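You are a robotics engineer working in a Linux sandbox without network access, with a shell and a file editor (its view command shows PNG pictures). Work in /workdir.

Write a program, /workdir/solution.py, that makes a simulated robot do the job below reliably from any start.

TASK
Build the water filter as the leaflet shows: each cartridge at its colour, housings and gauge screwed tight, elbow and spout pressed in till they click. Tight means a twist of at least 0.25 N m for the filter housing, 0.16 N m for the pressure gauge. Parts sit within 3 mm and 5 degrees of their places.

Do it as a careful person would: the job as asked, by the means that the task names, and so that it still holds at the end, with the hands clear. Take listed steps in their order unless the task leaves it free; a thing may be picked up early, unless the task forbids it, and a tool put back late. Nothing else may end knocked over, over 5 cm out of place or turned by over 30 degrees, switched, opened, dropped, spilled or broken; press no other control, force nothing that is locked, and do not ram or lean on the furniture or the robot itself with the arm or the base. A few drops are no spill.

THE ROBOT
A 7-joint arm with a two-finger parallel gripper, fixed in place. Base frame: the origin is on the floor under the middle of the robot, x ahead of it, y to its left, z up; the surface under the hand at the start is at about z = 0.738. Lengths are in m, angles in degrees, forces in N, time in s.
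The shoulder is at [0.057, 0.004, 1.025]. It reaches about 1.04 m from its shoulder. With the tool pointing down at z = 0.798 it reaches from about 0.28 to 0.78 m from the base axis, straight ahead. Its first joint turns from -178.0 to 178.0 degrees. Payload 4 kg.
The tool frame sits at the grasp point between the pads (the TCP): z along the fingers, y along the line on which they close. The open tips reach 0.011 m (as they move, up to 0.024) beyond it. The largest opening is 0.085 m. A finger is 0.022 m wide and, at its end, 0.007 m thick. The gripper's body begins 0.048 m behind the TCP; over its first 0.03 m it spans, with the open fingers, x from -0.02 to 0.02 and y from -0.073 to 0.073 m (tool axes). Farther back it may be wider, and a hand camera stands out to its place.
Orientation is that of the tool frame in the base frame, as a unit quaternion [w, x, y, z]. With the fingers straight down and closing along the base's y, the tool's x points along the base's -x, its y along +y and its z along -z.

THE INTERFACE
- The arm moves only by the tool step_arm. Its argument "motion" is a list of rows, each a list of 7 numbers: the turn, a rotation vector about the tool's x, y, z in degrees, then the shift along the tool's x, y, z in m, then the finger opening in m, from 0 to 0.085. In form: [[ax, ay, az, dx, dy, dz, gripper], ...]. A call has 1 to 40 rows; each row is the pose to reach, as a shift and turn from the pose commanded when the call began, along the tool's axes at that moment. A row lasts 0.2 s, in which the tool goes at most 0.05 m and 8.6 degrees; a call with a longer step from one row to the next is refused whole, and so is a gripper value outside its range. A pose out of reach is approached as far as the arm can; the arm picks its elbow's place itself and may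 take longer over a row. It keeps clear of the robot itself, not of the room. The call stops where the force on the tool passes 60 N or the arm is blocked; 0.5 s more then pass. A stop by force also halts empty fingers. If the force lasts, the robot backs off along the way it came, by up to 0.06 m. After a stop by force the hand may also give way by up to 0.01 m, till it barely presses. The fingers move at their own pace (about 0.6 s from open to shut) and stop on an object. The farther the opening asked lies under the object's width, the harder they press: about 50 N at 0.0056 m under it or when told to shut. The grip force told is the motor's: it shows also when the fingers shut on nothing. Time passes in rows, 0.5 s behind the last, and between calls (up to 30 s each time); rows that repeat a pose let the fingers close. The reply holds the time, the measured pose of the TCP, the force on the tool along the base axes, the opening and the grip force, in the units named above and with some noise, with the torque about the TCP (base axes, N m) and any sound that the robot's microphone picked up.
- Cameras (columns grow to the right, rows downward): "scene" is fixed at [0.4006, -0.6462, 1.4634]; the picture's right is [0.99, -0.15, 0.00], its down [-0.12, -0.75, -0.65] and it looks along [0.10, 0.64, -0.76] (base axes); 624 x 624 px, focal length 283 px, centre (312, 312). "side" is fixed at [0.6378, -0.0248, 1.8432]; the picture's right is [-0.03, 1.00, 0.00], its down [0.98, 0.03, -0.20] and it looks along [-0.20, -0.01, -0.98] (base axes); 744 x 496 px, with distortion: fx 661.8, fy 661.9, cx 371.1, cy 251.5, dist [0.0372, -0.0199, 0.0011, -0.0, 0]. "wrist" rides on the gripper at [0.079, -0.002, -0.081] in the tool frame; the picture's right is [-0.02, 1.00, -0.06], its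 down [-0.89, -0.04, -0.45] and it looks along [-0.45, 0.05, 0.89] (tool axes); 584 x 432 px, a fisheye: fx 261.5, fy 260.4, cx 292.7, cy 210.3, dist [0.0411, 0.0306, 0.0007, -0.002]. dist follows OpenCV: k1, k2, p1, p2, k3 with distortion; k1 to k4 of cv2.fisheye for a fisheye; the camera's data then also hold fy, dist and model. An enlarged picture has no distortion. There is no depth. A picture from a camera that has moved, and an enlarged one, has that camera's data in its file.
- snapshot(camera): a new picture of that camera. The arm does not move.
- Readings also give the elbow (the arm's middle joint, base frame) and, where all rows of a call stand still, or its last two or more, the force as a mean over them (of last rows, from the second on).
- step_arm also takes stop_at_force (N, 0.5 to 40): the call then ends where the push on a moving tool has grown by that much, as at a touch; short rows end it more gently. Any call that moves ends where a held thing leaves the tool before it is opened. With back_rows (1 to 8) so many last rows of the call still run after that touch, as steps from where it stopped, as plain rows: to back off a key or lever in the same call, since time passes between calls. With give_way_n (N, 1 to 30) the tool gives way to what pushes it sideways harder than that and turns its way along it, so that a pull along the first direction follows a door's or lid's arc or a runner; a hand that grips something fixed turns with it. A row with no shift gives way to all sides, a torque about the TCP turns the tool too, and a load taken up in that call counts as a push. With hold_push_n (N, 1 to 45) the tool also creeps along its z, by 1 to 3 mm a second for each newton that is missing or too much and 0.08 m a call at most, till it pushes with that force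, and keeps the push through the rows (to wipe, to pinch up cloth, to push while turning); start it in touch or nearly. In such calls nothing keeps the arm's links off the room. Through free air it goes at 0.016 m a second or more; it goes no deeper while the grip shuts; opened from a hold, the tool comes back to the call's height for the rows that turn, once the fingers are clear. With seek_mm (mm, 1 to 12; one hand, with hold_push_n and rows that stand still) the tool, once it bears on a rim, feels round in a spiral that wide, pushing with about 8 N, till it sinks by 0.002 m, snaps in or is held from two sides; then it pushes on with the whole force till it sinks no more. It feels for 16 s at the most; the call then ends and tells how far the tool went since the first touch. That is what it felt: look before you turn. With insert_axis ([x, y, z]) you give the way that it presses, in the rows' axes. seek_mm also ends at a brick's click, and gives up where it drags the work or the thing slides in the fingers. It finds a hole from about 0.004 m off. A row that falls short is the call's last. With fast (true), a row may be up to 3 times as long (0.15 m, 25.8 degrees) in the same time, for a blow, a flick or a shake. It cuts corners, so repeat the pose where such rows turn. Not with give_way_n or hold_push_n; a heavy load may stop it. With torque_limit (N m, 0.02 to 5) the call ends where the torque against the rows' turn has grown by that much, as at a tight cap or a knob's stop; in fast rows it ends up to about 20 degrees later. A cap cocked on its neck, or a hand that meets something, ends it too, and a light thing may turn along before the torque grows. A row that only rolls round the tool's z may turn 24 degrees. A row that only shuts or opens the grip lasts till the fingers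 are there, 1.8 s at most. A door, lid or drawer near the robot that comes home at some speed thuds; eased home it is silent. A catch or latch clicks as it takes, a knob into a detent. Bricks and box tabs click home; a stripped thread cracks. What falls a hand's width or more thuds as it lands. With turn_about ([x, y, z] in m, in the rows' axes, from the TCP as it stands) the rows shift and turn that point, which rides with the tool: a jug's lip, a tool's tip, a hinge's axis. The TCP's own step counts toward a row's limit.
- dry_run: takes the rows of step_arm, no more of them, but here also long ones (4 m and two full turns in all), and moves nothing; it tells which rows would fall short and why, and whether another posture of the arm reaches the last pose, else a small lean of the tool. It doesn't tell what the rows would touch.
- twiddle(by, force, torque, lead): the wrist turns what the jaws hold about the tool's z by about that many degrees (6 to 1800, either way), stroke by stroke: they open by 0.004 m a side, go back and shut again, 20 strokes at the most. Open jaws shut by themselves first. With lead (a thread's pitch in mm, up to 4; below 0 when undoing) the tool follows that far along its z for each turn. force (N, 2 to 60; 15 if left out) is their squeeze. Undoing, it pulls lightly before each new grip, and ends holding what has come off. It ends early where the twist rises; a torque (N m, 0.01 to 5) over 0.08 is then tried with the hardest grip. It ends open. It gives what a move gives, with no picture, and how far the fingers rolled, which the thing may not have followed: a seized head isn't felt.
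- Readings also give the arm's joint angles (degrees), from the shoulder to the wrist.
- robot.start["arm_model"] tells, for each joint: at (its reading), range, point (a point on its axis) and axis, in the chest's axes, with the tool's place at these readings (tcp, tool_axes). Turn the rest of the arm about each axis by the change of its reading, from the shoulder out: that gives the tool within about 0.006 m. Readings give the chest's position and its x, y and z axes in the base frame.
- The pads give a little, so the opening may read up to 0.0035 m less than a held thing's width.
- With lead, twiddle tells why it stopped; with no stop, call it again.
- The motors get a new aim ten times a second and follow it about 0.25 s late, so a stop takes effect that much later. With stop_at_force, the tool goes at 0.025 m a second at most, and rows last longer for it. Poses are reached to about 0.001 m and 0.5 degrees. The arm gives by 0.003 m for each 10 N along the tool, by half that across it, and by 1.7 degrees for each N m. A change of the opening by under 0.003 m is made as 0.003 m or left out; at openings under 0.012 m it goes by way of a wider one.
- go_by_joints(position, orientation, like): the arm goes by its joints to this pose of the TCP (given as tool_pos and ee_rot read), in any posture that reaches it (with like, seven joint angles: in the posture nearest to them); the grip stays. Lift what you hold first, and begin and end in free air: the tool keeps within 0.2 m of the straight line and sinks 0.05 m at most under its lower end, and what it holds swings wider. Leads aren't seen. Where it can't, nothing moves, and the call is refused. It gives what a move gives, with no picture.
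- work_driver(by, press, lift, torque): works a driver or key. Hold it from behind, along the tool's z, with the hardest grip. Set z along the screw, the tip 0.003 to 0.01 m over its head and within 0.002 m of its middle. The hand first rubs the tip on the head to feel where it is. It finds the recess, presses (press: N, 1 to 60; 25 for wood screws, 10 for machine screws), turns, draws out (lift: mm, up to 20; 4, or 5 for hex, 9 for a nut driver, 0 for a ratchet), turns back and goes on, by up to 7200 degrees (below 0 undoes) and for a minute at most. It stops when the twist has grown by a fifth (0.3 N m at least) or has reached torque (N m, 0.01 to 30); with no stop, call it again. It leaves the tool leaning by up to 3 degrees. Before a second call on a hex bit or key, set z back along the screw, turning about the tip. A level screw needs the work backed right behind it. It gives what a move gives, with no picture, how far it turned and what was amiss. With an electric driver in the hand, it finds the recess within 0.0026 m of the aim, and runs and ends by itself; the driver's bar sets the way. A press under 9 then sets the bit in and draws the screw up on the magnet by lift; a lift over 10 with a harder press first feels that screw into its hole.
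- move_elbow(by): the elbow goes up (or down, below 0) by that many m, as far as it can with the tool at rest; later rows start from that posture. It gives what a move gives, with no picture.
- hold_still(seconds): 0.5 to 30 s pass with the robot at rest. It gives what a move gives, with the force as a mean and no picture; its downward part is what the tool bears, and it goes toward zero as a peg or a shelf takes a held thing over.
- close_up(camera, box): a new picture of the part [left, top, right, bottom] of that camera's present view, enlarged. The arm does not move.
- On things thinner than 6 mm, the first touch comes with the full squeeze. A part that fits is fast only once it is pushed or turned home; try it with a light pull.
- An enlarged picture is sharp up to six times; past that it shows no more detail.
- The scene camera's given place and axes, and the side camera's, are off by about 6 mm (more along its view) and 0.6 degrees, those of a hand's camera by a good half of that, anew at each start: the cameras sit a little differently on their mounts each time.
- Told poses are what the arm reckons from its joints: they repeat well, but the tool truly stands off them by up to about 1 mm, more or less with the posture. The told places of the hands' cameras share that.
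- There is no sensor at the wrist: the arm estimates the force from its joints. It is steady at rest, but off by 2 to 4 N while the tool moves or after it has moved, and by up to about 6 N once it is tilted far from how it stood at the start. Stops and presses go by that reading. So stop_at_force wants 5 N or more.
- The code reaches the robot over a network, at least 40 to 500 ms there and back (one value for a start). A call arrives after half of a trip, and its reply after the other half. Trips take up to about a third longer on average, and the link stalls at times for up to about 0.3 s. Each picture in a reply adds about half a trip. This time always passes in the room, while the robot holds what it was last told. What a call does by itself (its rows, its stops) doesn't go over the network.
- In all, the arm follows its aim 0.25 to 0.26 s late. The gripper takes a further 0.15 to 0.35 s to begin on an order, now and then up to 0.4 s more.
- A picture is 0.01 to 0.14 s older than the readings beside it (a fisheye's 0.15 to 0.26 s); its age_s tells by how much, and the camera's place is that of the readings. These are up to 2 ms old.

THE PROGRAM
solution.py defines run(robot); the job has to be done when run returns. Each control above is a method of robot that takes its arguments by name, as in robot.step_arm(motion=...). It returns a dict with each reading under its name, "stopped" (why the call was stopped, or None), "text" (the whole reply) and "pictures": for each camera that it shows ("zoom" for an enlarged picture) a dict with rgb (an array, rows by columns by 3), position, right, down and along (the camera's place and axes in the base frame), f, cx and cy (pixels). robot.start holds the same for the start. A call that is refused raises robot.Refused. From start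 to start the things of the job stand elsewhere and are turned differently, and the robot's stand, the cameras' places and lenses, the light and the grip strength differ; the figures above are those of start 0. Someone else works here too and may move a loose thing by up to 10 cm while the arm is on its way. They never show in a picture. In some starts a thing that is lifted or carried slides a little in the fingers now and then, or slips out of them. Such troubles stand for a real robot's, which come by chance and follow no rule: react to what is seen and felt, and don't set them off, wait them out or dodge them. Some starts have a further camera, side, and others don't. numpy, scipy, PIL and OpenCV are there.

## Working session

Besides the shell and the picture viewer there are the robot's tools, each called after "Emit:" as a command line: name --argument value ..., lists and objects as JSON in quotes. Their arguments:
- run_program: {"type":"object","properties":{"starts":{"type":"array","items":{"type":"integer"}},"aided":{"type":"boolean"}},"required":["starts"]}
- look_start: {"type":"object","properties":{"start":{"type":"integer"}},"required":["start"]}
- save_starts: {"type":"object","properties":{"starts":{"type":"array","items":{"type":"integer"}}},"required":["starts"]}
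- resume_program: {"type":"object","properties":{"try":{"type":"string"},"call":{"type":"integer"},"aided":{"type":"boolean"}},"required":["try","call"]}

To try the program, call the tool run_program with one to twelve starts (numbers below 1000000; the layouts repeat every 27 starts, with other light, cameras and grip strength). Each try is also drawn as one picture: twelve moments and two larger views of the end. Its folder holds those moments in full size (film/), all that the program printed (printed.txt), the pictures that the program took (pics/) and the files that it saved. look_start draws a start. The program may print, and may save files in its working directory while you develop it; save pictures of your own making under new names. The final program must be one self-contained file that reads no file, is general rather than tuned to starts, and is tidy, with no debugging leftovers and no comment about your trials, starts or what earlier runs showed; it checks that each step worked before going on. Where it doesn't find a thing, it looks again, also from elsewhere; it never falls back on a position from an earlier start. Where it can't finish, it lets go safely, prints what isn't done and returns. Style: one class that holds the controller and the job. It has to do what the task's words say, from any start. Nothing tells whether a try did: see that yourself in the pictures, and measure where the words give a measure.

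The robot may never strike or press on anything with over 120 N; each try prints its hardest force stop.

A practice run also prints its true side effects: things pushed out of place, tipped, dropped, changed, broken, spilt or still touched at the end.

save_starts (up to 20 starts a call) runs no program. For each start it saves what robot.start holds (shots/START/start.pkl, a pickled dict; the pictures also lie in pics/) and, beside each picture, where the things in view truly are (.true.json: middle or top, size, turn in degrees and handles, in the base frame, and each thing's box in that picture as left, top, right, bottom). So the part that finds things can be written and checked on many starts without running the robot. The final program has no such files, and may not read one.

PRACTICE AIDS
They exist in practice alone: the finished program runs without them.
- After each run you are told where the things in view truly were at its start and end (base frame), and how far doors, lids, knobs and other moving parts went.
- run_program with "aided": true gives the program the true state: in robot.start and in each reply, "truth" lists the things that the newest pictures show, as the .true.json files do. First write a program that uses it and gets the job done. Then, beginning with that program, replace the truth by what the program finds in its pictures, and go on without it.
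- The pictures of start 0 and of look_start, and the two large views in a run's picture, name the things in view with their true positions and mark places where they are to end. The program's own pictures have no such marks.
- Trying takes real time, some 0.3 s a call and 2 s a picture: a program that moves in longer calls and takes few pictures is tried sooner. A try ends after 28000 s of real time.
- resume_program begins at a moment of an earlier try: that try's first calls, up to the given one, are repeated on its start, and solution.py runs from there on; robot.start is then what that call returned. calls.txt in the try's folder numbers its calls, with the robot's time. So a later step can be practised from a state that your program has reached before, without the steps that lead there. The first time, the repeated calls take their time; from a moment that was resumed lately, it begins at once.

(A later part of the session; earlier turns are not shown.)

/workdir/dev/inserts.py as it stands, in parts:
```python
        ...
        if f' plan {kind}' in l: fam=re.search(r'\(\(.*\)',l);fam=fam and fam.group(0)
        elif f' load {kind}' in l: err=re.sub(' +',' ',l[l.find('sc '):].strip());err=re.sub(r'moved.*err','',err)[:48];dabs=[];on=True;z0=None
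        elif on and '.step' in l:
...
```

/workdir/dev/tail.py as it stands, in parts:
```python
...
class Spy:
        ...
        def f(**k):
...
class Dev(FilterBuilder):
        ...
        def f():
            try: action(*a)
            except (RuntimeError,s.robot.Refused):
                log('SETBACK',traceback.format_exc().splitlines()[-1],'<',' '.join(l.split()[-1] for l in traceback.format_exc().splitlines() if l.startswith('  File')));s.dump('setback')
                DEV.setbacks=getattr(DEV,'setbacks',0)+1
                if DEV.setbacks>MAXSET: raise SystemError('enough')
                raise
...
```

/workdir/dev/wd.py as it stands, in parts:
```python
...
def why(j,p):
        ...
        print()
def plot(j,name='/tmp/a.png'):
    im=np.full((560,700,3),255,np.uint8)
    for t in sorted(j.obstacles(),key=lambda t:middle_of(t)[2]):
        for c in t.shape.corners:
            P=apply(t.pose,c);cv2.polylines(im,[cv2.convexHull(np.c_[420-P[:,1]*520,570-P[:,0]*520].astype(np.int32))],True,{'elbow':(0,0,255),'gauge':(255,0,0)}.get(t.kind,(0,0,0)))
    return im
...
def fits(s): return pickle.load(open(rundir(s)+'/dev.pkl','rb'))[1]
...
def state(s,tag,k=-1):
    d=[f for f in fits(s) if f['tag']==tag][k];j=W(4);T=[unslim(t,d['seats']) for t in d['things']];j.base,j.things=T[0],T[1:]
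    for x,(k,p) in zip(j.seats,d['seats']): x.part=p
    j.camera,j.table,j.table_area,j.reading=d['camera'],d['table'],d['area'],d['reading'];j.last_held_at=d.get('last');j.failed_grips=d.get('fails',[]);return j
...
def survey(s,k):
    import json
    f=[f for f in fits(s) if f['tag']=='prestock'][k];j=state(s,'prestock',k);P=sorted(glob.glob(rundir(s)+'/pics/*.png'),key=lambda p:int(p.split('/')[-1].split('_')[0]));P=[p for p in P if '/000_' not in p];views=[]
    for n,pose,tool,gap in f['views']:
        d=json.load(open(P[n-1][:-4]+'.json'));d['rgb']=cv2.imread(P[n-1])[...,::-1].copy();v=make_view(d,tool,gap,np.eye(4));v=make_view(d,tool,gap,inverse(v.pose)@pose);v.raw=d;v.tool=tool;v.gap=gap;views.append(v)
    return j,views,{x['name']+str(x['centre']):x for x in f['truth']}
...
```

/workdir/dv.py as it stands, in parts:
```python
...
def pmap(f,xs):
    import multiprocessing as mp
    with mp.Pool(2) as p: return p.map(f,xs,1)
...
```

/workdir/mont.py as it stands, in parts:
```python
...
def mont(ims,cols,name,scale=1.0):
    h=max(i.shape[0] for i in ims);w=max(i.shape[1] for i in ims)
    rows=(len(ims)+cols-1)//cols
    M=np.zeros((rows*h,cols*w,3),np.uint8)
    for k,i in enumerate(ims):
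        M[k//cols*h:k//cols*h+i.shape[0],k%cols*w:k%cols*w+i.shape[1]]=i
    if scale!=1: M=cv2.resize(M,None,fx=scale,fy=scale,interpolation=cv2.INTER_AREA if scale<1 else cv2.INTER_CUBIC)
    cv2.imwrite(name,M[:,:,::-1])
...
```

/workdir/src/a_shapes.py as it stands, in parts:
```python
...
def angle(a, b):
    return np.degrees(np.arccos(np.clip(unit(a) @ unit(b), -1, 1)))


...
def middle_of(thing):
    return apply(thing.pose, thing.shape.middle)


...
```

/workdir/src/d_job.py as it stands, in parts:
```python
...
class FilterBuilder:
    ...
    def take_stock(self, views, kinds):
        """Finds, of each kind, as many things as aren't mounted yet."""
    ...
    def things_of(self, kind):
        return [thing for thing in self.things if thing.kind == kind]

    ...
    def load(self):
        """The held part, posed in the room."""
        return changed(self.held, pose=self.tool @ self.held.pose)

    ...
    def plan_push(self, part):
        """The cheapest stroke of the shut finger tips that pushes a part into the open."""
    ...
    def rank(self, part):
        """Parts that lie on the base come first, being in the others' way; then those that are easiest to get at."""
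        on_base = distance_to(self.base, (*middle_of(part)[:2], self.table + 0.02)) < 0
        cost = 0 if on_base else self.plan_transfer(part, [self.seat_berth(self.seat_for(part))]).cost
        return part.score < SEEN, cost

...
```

```bash
cd /workdir && cat > /tmp/t.py <<'E'
exec(open('/workdir/dev/wd.py').read())
def go(k):
    j,views,T=survey(67,k);j.take_stock(views,("leaflet","block","housing","cartridge","ring"));out=[]
    out.append(str([(x['centre'],x['tilt']) for n,x in T.items() if 'ring' in n and x['tilt']>20]))
    for g in j.things_of('ring'): out.append(f"R {g.hint:.2f} {g.score:.2f} {(middle_of(g)*1e3).astype(int)} {angle(g.pose[:3,2],Z):.0f} rank {j.rank(g)}")
    for g in j.things_of('ring'):
        if angle(g.pose[:3,2],Z)>30:
            p=j.plan_push(g);out.append(f"push {p.cost:.1f} {p.shift*1e3 if p.cost<np.inf else ''} {p.start[:3,3] if p.cost<np.inf else ''}")
    return '\n'.join(out)
print(*pmap(go,[2,4]),sep='\n\n')
E
./py /tmp/t.py; ./ev 54 60 63 66 67 | grep -v "REFUSED\|HIDDEN\|on purpose\|FAILED base" | awk '/^####/{s=$2} !(s==67 && $1+0>0 && $1+0<700)' | cut -c1-165
```

```text
[([0.621, 0.152, 0.763], 71)]
R 0.80 0.71 [755 224 754] 1 rank (False, np.float64(2.863072962955405))
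R 0.77 0.68 [574 255 754] 1 rank (False, np.float64(2.5289051083862377))
R 0.43 0.57 [620 152 761] 72 rank (False, np.float64(5.410012667718868))
push -1.9 [42.4264 42.4264  0.    ] [0.6016 0.1192 0.8111]

[([0.621, 0.152, 0.763], 71)]
R 0.71 0.71 [571 255 754] 1 rank (False, np.float64(3.478788760515209))
R 0.80 0.66 [754 227 754] 1 rank (False, np.float64(3.4650722638816998))
R 0.60 0.69 [620 152 762] 72 rank (False, np.float64(5.452999655110598))
push -2.1 [30.     51.9615  0.    ] [0.6047 0.124  0.8093]
#### 54
 261.0 DROP ring at [360.8 259.2 54.3] tilt 1
 929.0 DROP housing at [ 644.7 -233.0 61.7] tilt 90
 935.3 SETBACK a move was stopped: the held thing left the tool; the commanded pose is now the measured one < f let_go travel travel <genexpr> swing
1231.6 DROP gauge at [ 493.0 -392.4 57.0] tilt 1
1552.4 DROP elbow at [298.1 72.9 111.8] tilt 1
1908.7 DROP spout at [ 598.6 -166.4 147.0] tilt 2
1987.9 ODD spout [ 605.4 -143.9 767.6] 0.15 26s
2051.6 #133 load spout sc 0.52 moved [1.7 0.5 0.7] [ 1.0 -0.3 0.8] err [ 1.8 1.0 -0.4] tilt 91.9/93 yaw -111.5/-89.0
2224.8 end cpu 458
#### 60
 159.8 DROP ring at [507.2 396.1 57.7] tilt 1
 613.5 #54 load housing sc 0.33 moved [-0.4 0.3 -2.3] [-0.7 -0.8 -7.2] err [-0.1 -0.8 -1.9] tilt 1.1/2
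 920.7 DROP housing at [672.9 205.9 269.7] tilt 15
 989.5 ODD housing [668.7 212.3 771.8] 0.15 6s
1038.3 #77 refit housing sc 0.45 moved [-1.9 -0.0 -0.0] [-0.0 0.0 -0.9] err [-2.8 0.1 0.3] tilt 0.1/0
1194.3 DROP gauge at [ 687.9 -283.9 80.3] tilt 1
1542.7 DROP elbow at [ 567.3 -240.0 93.4] tilt 90
1996.0 SETBACK the elbow doesn't stay in its seat <  mount_next
2517.7 DROP spout at [703.0 155.8 226.0] tilt 2
2655.3 #179 load spout sc 0.40 moved [ 0.1 -0.1 -0.5] [-0.3 -0.6 -0.1] err [ 0.4 1.6 -8.6] tilt 91.9/94 yaw -65.6/-118.0
2677.4 #181 load spout sc 0.50 moved [ 0.5 0.0 -0.2] [ 0.3 -0.7 0.1] err [ 7.6 -3.4 -1.4] tilt 0.8/2 yaw 147.1/166.0
2839.9 end cpu 558
#### 63
 272.9 DROP ring at [723.6 263.6 51.3] tilt 5
 790.8 DROP housing at [605.7 82.2 209.1] tilt 48
1218.8 ODD gauge [ 449.6 -329.6 747.4] 0.04 2s
1218.8 #90 exam gauge sc 0.54 moved [-0.2 -0.6 -0.0] [-0.8 -0.1 0.7] err [-0.6 1.8 1.4] tilt 56.7/56
1257.2 DROP gauge at [480.4 150.2 167.8] tilt 1
1321.9 ODD gauge [475.1 155.8 764.6] 0.15 62s
1371.4 SETBACK the arm finds no way to its next place <  mount_next put hover travel travel
1374.5 SETBACK the arm finds no way to its next place < f put hover travel travel
1574.6 ODD gauge [ 620.2 -159.7 754.0] 0.04 2s
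1574.6 #104 exam gauge sc 0.54 moved [-2.0 -0.9 -0.9] [-0.5 0.3 -0.0] err [-0.9 0.4 1.1] tilt 90.0/90
1943.7 DROP elbow at [621.0 220.5 333.3] tilt 14
2281.3 DROP spout at [ 534.1 -269.3 128.4] tilt 5
2350.9 ODD spout [ 546.0 -252.1 764.6] 0.15 25s
2391.0 PUSH spout -2.9 (array([129.9, 75.0, 0.0]), array([ 0.0, 0.0, -1.0]), array([ -41, 43, 0, 81, 0, 54, -108])) 5.0s
2430.1 ODD spout [ 657.2 -251.8 750.2] 0.04 9s
2430.1 #142 NOTFOUND spout sc 0.08 moved [0.0 0.0 0.0] [-0.0 -0.0 -0.0] err [32.2 37.2 10.2] tilt 94.4/93 yaw 25.2/-90.0
2430.1 SETBACK the spout isn't where it was seen <  mount_next push_clear examine examine
2518.7 ODD spout [ 546.0 -252.1 764.6] 0.2 45s
2575.5 #147 load spout sc 0.53 moved [ 1.3 -0.7 -1.0] [1.8 0.5 0.2] err [-0.1 -0.2 0.7] tilt 93.1/93 yaw -83.8/-79.0
2723.8 end cpu 601
#### 66
 183.2 DROP ring at [577.3 292.1 76.2] tilt 1
 688.1 DROP housing at [558.0 -17.2 244.7] tilt 49
1352.4 #88 FAILED gauge sc 0.23 moved [0.0 0.0 0.0] [-0.0 0.0 0.0] err [ 0.2 53.3 5.4] tilt 0.4/55
1352.4 SETBACK the gauge has moved <  mount_next take reach_for
1523.6 DROP gauge at [396.6 100.9 188.1] tilt 0
1633.9 ODD gauge [388.4 111.5 764.0] 0.2 13s
1960.6 DROP elbow at [556.0 -77.0 210.1] tilt 78
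2310.8 DROP spout at [541.4 -95.6 244.8] tilt 73
2402.6 ODD spout [ 564.9 -133.8 764.0] 0.15 30s
2701.3 end cpu 559
#### 67
1272.5 DROP housing at [ 465.4 -158.7 104.6] tilt 82
1575.2 DROP gauge at [ 539.0 -115.2 105.9] tilt 0
1927.0 DROP elbow at [ 387.6 -303.3 44.9] tilt 90
2307.9 DROP spout at [ 595.6 -312.0 122.7] tilt 5
2391.7 ODD spout [ 591.0 -292.5 766.3] 0.15 22s
2623.6 end cpu 607
```

```bash
cd /workdir && free -m | head -2; cat /sys/fs/cgroup/memory.max /sys/fs/cgroup/memory.peak /sys/fs/cgroup/memory.events 2>/dev/null | tr '\n' ' '; echo; ls -la --time-style=full-iso runs/028_start{57,58,61}/log.txt runs/024_start{28,29,35,37,45}/log.txt | awk '{print $7,$9}'; tail -n 3 runs/028_start{57,58,61}/printed.txt | cut -c1-200; for s in 28 29 35 37 45; do tail -1 runs/024_start$s/log.txt | sed 's/  */ /g' | cut -c1-120; done
cat > /tmp/t.py <<'E'
exec(open('/workdir/dev/wd.py').read())
import resource
m=lambda:resource.getrusage(resource.RUSAGE_SELF).ru_maxrss//1024
print('start',m());j,views,T=survey(67,5);print(len(views),'views',m());j.take_stock(views,("leaflet","block","housing","cartridge","ring","elbow","spout","gauge"));print('stock',m())
E
./py /tmp/t.py
```

```text
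               total        used        free      shared  buff/cache   available
Mem:            3984         372        3464          13         390        3612

18:22:01.638837904 runs/024_start28/log.txt
18:30:49.227576348 runs/024_start29/log.txt
18:22:32.047555377 runs/024_start35/log.txt
18:22:01.631554095 runs/024_start37/log.txt
18:23:29.487557800 runs/024_start45/log.txt
00:45:46.000429317 runs/028_start57/log.txt
00:45:39.794632424 runs/028_start58/log.txt
00:44:09.844425261 runs/028_start61/log.txt
==> runs/028_start57/printed.txt <==
Setback: dropped on purpose
Setback: dropped on purpose
Setback: the housing has moved

==> runs/028_start58/printed.txt <==
Setback: dropped on purpose
Setback: the ring can't be gripped where it lies
Setback: the ring can't be gripped where it lies

==> runs/028_start61/printed.txt <==
Setback: the cartridge slipped out of the fingers
Setback: the housing has moved
Setback: dropped on purpose
 444.7 colour [-0.7 -2.3] [array([-0.3, 2.4], dtype=float32)]
 445.6 .go_b [-23 1 3 96 0 69 0] p [ 411.7 -169.9 1097.2] F [ 1.4 -0.6 -0.9] Tz -0.01 g 85.3 
 384.5 .go_b [ 74 58 0 45 35 83 -26] p [407.3 570.0 926.0] F [-1.5 -2.2 -0.9] Tz 0.01 g 46.8 
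 418.8 .go_b [ 0 1 15 98 0 68 1] p [ 436.8 -97.1 1089.5] F [ 1.1 1.8 -0.7] Tz 0.01 g 85.1 
 425.8 .step [ -0.1 0.1 0.1 -0.1 0.1 -35.5 0.0] p [421.0 569.1 878.7] F [ 0.7 1.9 -0.6] Tz -0.14 g 34.8 
start 89
24 views 376
stock 461
```

```bash
cd /workdir && ./lg 60 | sed 's/  */ /g' | awk '$1>1600 && $1<2300' | grep "plan elbow\|exam elbow\|SETB\|PUSH" | sed 's/moved.*err//' | cut -c1-130 | head -32; ./lg 63 1358 1392 | cut -c1-130 | sed 's/go_by_joints it found no way there; nothing moved//' | grep -v "refit\|plan"
```

```text
1658.5 #105 exam elbow sc 0.88  [-0.2 0.1 0.0] tilt 89.6/90 yaw 120.0/120.0
1658.5 plan elbow 45 8.3 ((8, 180), 90) 3.7s
1714.2 #110 exam elbow sc 0.90  [-1.2 1.1 -0.0] tilt 89.7/90 yaw -92.3/-93.0
1714.2 plan elbow 45 8.1 ((8, 180), 90) 3.4s
1761.0 #115 exam elbow sc 0.86  [-0.6 0.2 -0.4] tilt 89.5/90 yaw -92.6/-93.0
1761.0 plan elbow 45 8.1 ((8, 180), 90) 3.3s
1806.5 #120 exam elbow sc 0.92  [-1.1 0.5 -0.0] tilt 89.9/90 yaw -92.5/-93.0
1806.5 plan elbow 45 8.1 ((8, 180), 90) 3.3s
1852.3 #125 exam elbow sc 0.90  [-0.4 0.9 -0.1] tilt 90.3/90 yaw -92.0/-92.0
1852.3 plan elbow 45 8.1 ((8, 180), 90) 3.3s
1899.3 #130 exam elbow sc 0.90  [-1.5 0.7 0.1] tilt 90.2/90 yaw -92.2/-93.0
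1899.3 plan elbow 45 8.1 ((8, 180), 90) 4.0s
1946.8 #135 exam elbow sc 0.91  [-0.8 0.4 -0.0] tilt 90.0/90 yaw -92.1/-92.0
1946.8 plan elbow 45 8.1 ((8, 180), 90) 3.6s
1996.0 #140 exam elbow sc 0.90  [-0.5 0.4 -0.0] tilt 89.7/90 yaw -92.3/-93.0
1996.0 SETBACK RuntimeError: the elbow doesn't stay in its seat < f mount_next mount_next mount_next
2124.0 #142 exam elbow sc 0.90  [-0.6 0.3 0.0] tilt 90.0/90 yaw -92.2/-93.0
2124.0 plan elbow 45 8.4 ((7, 180), 75) 3.9s
2172.2 #147 exam elbow sc 0.86  [-1.4 0.0 0.6] tilt 90.1/90 yaw -98.1/-98.0
2172.2 plan elbow 45 5.2 ((5, 180), 45) 4.3s
2269.3 #153 exam elbow sc 0.94  [-0.9 0.5 0.3] tilt 0.2/0 yaw 56.3/56.0
1358.7 #97 load gauge sc 0.69 moved [ 0.1 -1.1 -0.3] [0.5 0.9 0.1] err [-1.4 -3.3 0.7] tilt 89.4/90
1366.6 .go_b [ 31 22 0 127 -90 -18 -92] p [507.1 148.9 883.5] F [-0.6 -0.7 -0.5] Tz -0.03 g 38.0 
1369.1 .go_b [ 30 15 0 124 -119 -21 -61] p [507.0 148.9 934.2] F [ 0.1 -0.1 -0.2] Tz -0.04 g 38.0 
1369.1 REFUSED  [ 21.4 39.8 0.0 84.2 -47.9 36.0 -8.6]
1369.1 REFUSED  [ 24.7 31.4 0.1 98.2 -72.8 15.9 -27.2]
1371.4 .go_b [ 28 21 0 115 -102 -8 -50] p [585.6 234.0 961.4] F [-0.4 1.0 -0.3] Tz -0.09 g 38.0 
1371.4 REFUSED  [ 24.7 31.4 0.1 98.2 -72.8 15.9 -27.2]
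1371.4 REFUSED  [ 12.0 24.0 0.0 108.0 0.0 -12.0 65.8]
1371.4 REFUSED  [ 17.9 23.0 0.2 110.5 -35.8 -10.6 25.2]
1371.4 REFUSED  [ 21.8 22.4 0.4 112.2 -59.0 -9.7 -1.2]
1371.4 SETBACK RuntimeError: the arm finds no way to its next place < f mount_next mount_next mount_next put hover travel travel
1374.5 REFUSED  [ 20.4 41.2 0.4 77.9 -39.7 45.6 -1.3]
1374.5 REFUSED  [ 23.3 34.2 0.5 90.9 -61.6 26.8 -18.4]
1374.5 REFUSED  [ 25.3 29.7 0.6 99.4 -75.9 14.6 -29.5]
1374.5 REFUSED  [ 12.0 24.0 0.0 108.0 0.0 -12.0 65.8]
1374.5 REFUSED  [ 17.9 23.0 0.2 110.5 -35.8 -10.6 25.2]
1374.5 REFUSED  [ 21.7 22.4 0.4 112.2 -59.1 -9.7 -1.2]
1374.5 SETBACK RuntimeError: the arm finds no way to its next place < f put hover travel travel
1374.5 REFUSED  [ 6.4 32.3 0.4 91.4 -51.1 30.5 -25.1]
1374.5 REFUSED  [ 14.3 28.4 0.5 99.7 -69.1 17.0 -33.9]
1380.0 .go_b [ 17 26 -1 105 -84 7 -35] p [658.4 250.0 989.8] F [-2.1 0.2 0.9] Tz -0.07 g 38.0 
1381.7 .go_b [ 13 28 0 99 -68 16 -34] p [680.9 239.4 991.6] F [-1.4 1.7 0.2] Tz -0.21 g 38.0 
1384.3 .go_b [ 6 32 0 91 -51 30 -24] p [696.8 191.8 976.9] F [-1.5 -0.7 0.5] Tz -0.1 g 38.0 
1388.1 .go_b [-15 43 1 67 0 69 0] p [ 619.8 -160.3 909.9] F [-0.1 0.0 0.8] Tz -0.08 g 38.0 
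```

```bash
cd /workdir && ./lg 58 | sed 's/  */ /g' | grep -v 'calibrate\|== next\|refit base' | awk '$1>140' | sed 's/stock \([0-9]*s rest[^t]*t\).*cart[^ ]* [^ ]* [^ ]* ring/stock \1 ring/; s/ elbo.*//; s/RuntimeError: //; s/f mount_next mount_next//; s/moved.*err//' | cut -c1-190 | tail -22; cat > /tmp/t.py <<'E'
exec(open('/workdir/dev/wd.py').read())
j=state('028_start60','setback',[round(f['t']) for f in fits('028_start60') if f['tag']=='setback'].index(1996))
import io,contextlib
b=io.StringIO()
with contextlib.redirect_stdout(b): why(j,j.things_of('elbow')[0])
L=b.getvalue().replace('np.float64','').splitlines();print(*L[:6],sep='\n')
P=sorted(glob.glob('/workdir/runs/028_start58/pics/*zoom*.png'),key=lambda p:int(p.split('/')[-1].split('_')[0]));print([p.split('/')[-1][:3] for p in P][-30:])
import json
P=[p for p in P if json.load(open(p[:-4]+'.json'))['f']>900]
mont([cv2.imread(p)[...,::-1] for p in P[-3:]],3,'/tmp/a.png',.55)
E
./py /tmp/t.py
```

```text
 256.3 #16 exam ring sc 0.80  [-0.8 0.3 -0.2] tilt 1.3/0
 256.3 CONFIRM ring (-100, 35) {'aside': 0.4, 'above': -1.3, 'lean': 1.4, 'turn': -0.0} True
 264.8 #18 exam ring sc 0.89  [-0.9 0.1 -0.5] tilt 0.3/0
 264.8 plan ring 4 2.5 ((0, 0), 0) 1.4s
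 272.0 #20 refit ring sc 0.89  [-0.9 -0.3 -0.4] tilt 0.3/0
 281.1 #21 load ring sc 0.83  [-0.4 0.5 0.8] tilt 0.7/0
 283.2 DROP ring at [491.9 405.6 83.9] tilt 0
 286.8 SETBACK dropped on purpose <  mount_next put hover travel
 343.3 ODD ring [514.1 392.2 761.5] 0.15 3s
 343.3 stock 44s rest:0.60/0.00@[490 481 740]t ring:0.17/0.31@[488 374 729]
 382.4 ODD ring [488.7 374.5 729.1] 0.04 1s
 382.4 #22 exam ring sc 0.44  [ -4.3 -10.2 -21.1] tilt 1.4/55
 382.4 plan ring 4 inf 0.4s
 382.4 PUSH ring inf 377.8s
 382.4 SETBACK the ring can't be gripped where it lies <  mount_next push_clear
 477.2 ODD ring [514.1 392.2 761.5] 0.2 4s
 477.2 stock 46s rest:0.60/0.00@[490 481 740]t ring:0.14/0.31@[490 373 733]
 516.7 ODD ring [490.2 373.0 733.9] 0.04 1s
 516.7 #24 exam ring sc 0.45  [ -4.3 -10.3 -21.1] tilt 1.4/55
 516.7 plan ring 4 inf 0.4s
 516.7 PUSH ring inf 365.2s
 516.7 SETBACK the ring can't be gripped where it lies <  mount_next push_clear
elbow at [479 -19 749] r 0.42 tilt 90 axis rel -180 low 0.7 []
   5 6 reach 0 ok 0 []
   6 6 reach 0 ok 0 []
   7 6 reach 6 ok 2 [(180, (0.3), inf, (8.1)), (0, (1.5), inf, (8.8))]
   8 6 reach 6 ok 2 [(180, (0.1), inf, (8.0)), (0, (1.2), inf, (8.8))]
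   9 2 reach 0 ok 0 []
['221', '227', '234', '237', '246', '251', '256', '262', '267', '272', '277', '282', '288', '293', '298', '303', '307', '310', '319', '324', '329', '334', '339', '345', '350', '355', '360', '365', '370', '376']
```

View /tmp/a.png

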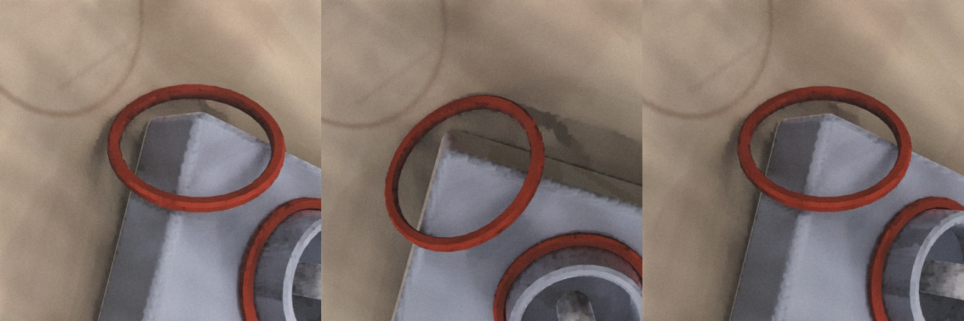

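```bash
cd /workdir && wc src/*.py && cat mk && cat ed.py && cat src/a_shapes.py
```

```text
  199  1196  8941 src/a_shapes.py
  321  2185 18010 src/b_vision.py
  222  1759 11859 src/c_plan.py
  947  5999 52122 src/d_job.py
 1689 11139 90932 total
#!/bin/bash
# ./mk            -> final ; ./mk dev 'MAXSET=2;STOP="cartridge";SKIP=()'
cd /workdir; cat src/[a-d]_*.py > solution.py
if [ "$1" = dev ]; then cat dev/tail.py >> solution.py; echo "MAXSET=99;STOP=None;SKIP=()" >> solution.py; echo "$2" >> solution.py; fi
python -c "import ast;ast.parse(open('solution.py').read())"
# rep(file_letter, old, new) ; fn(file_letter, name, new_text) replaces a whole def
import glob,re
def _p(l): return glob.glob(f'/workdir/src/{l}_*.py')[0] if len(l)==1 else l
def rep(l,a,b,n=1):
    s=open(_p(l)).read();assert s.count(a)>=1 and (n==0 or s.count(a)==n),(s.count(a),a);open(_p(l),'w').write(s.replace(a,b))
def fn(l,name,text):
    s=open(_p(l)).read();m=re.search(rf'^( *)def {name}\(.*\n(?:(?:\1 +.*)?\n)*',s,re.M);old=m.group(0)
    open(_p(l),'w').write(s[:m.start()]+(text.strip('\n')+old[len(old.rstrip('\n')):] if text else '')+s[m.end():])
"""Assembles the three-stage water filter.

Every thing is modelled as a few convex solids. The same solids serve as outlines to find it in the
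pictures of the wrist camera and as obstacles when grips and paths are chosen.
"""
from functools import lru_cache, partial
from itertools import islice, product
from types import SimpleNamespace as Record

import cv2
import numpy as np
from scipy.sparse.csgraph import dijkstra
from scipy.spatial.transform import Rotation

MM = 0.001
X, Y, Z = np.eye(3)
SHOULDER = np.array([0.06, 0, 1.025])


# ---------------------------------------------------------------------------------------------- poses

def turn(axis, degrees):
    """The 4 x 4 pose that turns about an axis through the origin."""
    pose = np.eye(4)
    pose[:3, :3] = cv2.Rodrigues(np.asarray(axis, float) * np.radians(degrees))[0]
    return pose


def shift(vector):
    pose = np.eye(4)
    pose[:3, 3] = vector
    return pose


def inverse(pose):
    return np.linalg.inv(pose)


def apply(pose, points):
    return np.asarray(points) @ pose[:3, :3].T + pose[:3, 3]


def norm(vectors):
    return np.linalg.norm(vectors, axis=-1)


def unit(vectors):
    return vectors / (norm(vectors)[..., None] + 1e-12)


def angle(a, b):
    return np.degrees(np.arccos(np.clip(unit(a) @ unit(b), -1, 1)))


def heading(vector):
    return np.degrees(np.arctan2(vector[1], vector[0]))


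def wrap(degrees):
    return (degrees + 180) % 360 - 180


def rotation_vector(pose):
    return Rotation.from_matrix(pose[:3, :3]).as_rotvec(degrees=True)


def changed(record, **fields):
    return Record(**{**vars(record), **fields})


# ---------------------------------------------------------------------------------------------- shapes

# Every solid is bounded by planes with these normals; the last is that of the leaflet's page.
FACES = np.array([(turn(Z, a) @ turn(Y, e))[:3, 0] for a in range(0, 360, 15) for e in (-45, 0, 45)]
                 + [Z, -Z, -turn(X, -30)[:3, 1]])
CIRCLE = np.array([turn(Z, a)[:3, 0] for a in np.arange(0, 360, 7.5)])


def lathe(*profile, at=(0, 0)):
    """Corner points of a round solid from its (radius, height) pairs."""
    return np.vstack([radius * CIRCLE + (*at, height) for radius, height in profile])


def box(xs, ys, zs):
    return np.array(list(product(xs, ys, zs)), float)


def rod(start, end, radius, across):
    """Corner points of a cylinder that juts 1 mm past both ends; `across` is any direction square to it."""
    along = unit(np.subtract(end, start))
    rim = radius * CIRCLE[::3, :2] @ [across, np.cross(along, across)]
    return np.vstack([rim + start - along, rim + end + along])


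# Nominal sizes in mm. The whole kit is larger or smaller by one factor, which is measured on the base.
BOSSES = [(-100, 35), (0, 35), (100, 35)]
LABELS = [(x, -3, 34.2) for x, _ in BOSSES]
PORTS = {"elbow": (-128, -45.2), "gauge": (-50, -45.2), "spout": (128, -45.2)}
PLATE_TOP, PORT_TOP, BLOCK_TOP, REST_TOP = 34, 51, 26, 17
BLOCK_HOLES = [(0, -85), (0, 0), (0, 85)]
NECK = [(0, 0, 57), (0, 0, 129.5), (0, -4.8, 142.6), (0, -17, 151), (0, -29, 153), (0, -45.4, 151.8),
        (0, -54.5, 143.6), (0, -56, 130), (0, -56, 118.5)]

# Each solid has a material; a solid without one is an obstacle whose outline isn't looked for.
SHAPES = {
    "base": [("plate", box((-159.5, 159.5), (-74.8, 74.8), (5.5, 32.2)))]
    + [(None, lathe((24.1, PLATE_TOP), (24.1, 49), (22.4, PORT_TOP), at=at)) for at in BOSSES]
    + [(None, lathe((5.5, PORT_TOP), (4.3, 59.5), at=at)) for at in BOSSES]
    + [("hole", lathe((20.2, PORT_TOP), at=at)) for at in BOSSES]
    + [("label", box((x - 17, x + 17), (y - 4.5, y + 4.5), (z,))) for x, y, z in LABELS]
    + [(material, lathe((11.1, 35.5), (11.1, 51.5), at=at))
       for material, at in zip(("blue", "brass", None), PORTS.values())]
    + [("hole", lathe((radius, PORT_TOP), at=at)) for radius, at in zip((5.4, 5.1, 4.8), PORTS.values())],
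    "ring": [("red", lathe((27.5, 0), (28.9, 1), (28.9, 3), (27.5, 4))), ("not red", lathe((24.4, 2)))],
    "cartridge": [("core", lathe((17.3, 0), (18.9, 1.3), (18.9, 98.7), (17.3, 100))),
                  ("hole", lathe((6.5, 0.7))), ("hole", lathe((6.5, 99.3)))],
    "housing": [("collar", lathe((28.3, 0), (28.3, 18))), (None, lathe((26.8, 18), (26.8, 102))),
                ("blue", lathe((26.8, 102), (26.8, 109.2), (20.8, 115))),
                ("blue", np.vstack([box((-19.5, 19.5), (-5.6, 5.6), (114, 128)), box((-17.5, 17.5), (-4.6, 4.6), [130])]))],
    "gauge": [("steel", lathe((18, 22.2), (20.15, 24.2), (20.15, 38.7))), ("rim", lathe((20.15, 38.7))),
              ("dial", lathe((18.3, 38.9))), ("hole", lathe((1.8, 39))), ("back", lathe((18, 22.2))),
              ("brass", lathe((3.6, 0), (4.4, 1), (4.4, 14))), ("brass", lathe((8.5, 12.5), (8.5, 22.2)))],
    "elbow": [("blue", lathe((8.75, 15.5), (8.75, 41.8), (6, 44.6))), ("blue", lathe((4.5, 0), (4.5, 17))),
              ("barb", rod((-6, 0, 34.5), (-31, 0, 34.5), 4.3, Y))],
    "spout": [("chrome", lathe((9, 17), (9, 57), (6, 59))), ("chrome", lathe((4.4, 0), (4.4, 19)))]
    + [("chrome", rod(a, b, 4.45, X)) for a, b in zip(NECK, NECK[1:])],
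    "block": [("wood", box((-30, 30), (-115, 115), (0, BLOCK_TOP)))]
    + [("hole", lathe((5.7, BLOCK_TOP), at=at)) for at in BLOCK_HOLES],
    "rest": [(None, box((-135, 135), (-21, 21), (0, REST_TOP)))],
    "leaflet": [("paper", np.array([(x, y, z) for x in (-210, 210) for y, z in ((-96, 0), (57, 265))], float)),
                (None, np.array([(x, y, z) for x in (-210, 210) for y, z in ((-96, 0), (57, 265), (96, 0))], float))],
}

PARTS = {"ring": 3, "cartridge": 3, "housing": 3, "gauge": 1, "elbow": 1, "spout": 1}
ROUND = ("ring", "cartridge", "housing", "gauge")

# How a material's edge shows: the picture's channel and the sign of the step inward (0 for either).
BLUES = ("blue", "collar", "barb")
EDGES = {**dict.fromkeys(BLUES, ("navy", 1)), "brass": ("blue", -1), "red": ("red", 1), "not red": ("red", -1),
         "hole": ("light", -1), "dial": ("light", 1)}
EDGES_FROM_ABOVE = {**EDGES, **dict.fromkeys(BLUES, ("blue", 1)), "steel": ("light", 1), "back": ("light", 1)}
ANY_EDGE = ("rgb", 0)


def make_shape(solids, scale):
    corners = [points * MM * scale for _, points in solids]
    cloud = np.vstack(corners)
    middle = (cloud.min(0) + cloud.max(0)) / 2
    skin = [np.linspace(*np.split(points[::4 if len(points) > 12 else 1], 2), 6).reshape(-1, 3) for points in corners]
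    return Record(materials=[material for material, _ in solids], corners=corners, cloud=cloud, skin=np.vstack(skin),
                  planes=np.array([(points @ FACES.T).max(0) for points in corners]),
                  middle=middle, half=cloud.max(0) - middle, radius=norm(cloud - middle).max())


@lru_cache(maxsize=None)
def shape_of(kind, scale):
    return make_shape(SHAPES[kind], scale)


def make_thing(kind, pose, scale):
    scale = 1.0 if kind in ("leaflet", "rest") else scale
    tilt = {"ring": 3, "spout": 3, "gauge": 2, "elbow": 1.5, "housing": 0.7}.get(kind, 0.3)
    return Record(kind=kind, pose=pose, scale=scale, shape=shape_of(kind, scale), score=0.0, hint=0.6,
                  slack=(5, 5, 1.5, tilt, tilt, 10))


def middle_of(thing):
    return apply(thing.pose, thing.shape.middle)


def distance_to(thing, points):
    """How far each point lies outside the thing; below zero inside it."""
    heights = apply(inverse(thing.pose), points) @ FACES.T
    return np.min([(heights - planes).max(-1) for planes in thing.shape.planes], axis=0)


def pierce(shape, points, eye, margin):
    """For the lines from points to an eye, how far along each one leaves each solid; -inf where it misses."""
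    slope = (unit(eye - points) @ FACES.T + 1e-9).astype(np.float32)[:, None]
    reach = (shape.planes + margin - (points @ FACES.T)[:, None]).astype(np.float32) / slope
    enters = np.where(slope < 0, reach, -np.inf).max(-1)
    leaves = np.where(slope > 0, reach, np.inf).min(-1)
    return np.where(enters < np.minimum(leaves, norm(eye - points)[:, None]), leaves, -np.inf)


def tip_reach(gap):
    """How far the finger tips stand beyond the TCP at an opening."""
    return np.sqrt(0.05715 ** 2 - (gap / 2 - 0.00585) ** 2) - 0.0335


def finger_solids(gap):
    """Corner points, in the tool frame, of the parts of the gripper that the wrist camera sees."""
    half, tip = gap / 2 / MM, tip_reach(gap) / MM
    joint = box((-13.5, 13.5), (half + 1, half + 31), (tip - 57, tip - 38))
    finger = [box((-11, 11), (half, half + 7.5), (tip - 38, tip)), box((-8, 8), (half, half + 13), (tip - 38, tip - 8)),
              np.vstack([box((-8, 8), (half + 7, half + 13), (tip - 38, tip - 22)), joint]),
              np.vstack([joint, box((-19.5, 19.5), (5, 72), (-95, -72))])]
    palm = [box((-38, 38), (0, 42), (-110, -70)), box((-20, 20), (0, 25), (-70, -54))]
    return [points * (1, side, 1) * MM for points in finger + palm for side in (1, -1)]
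```

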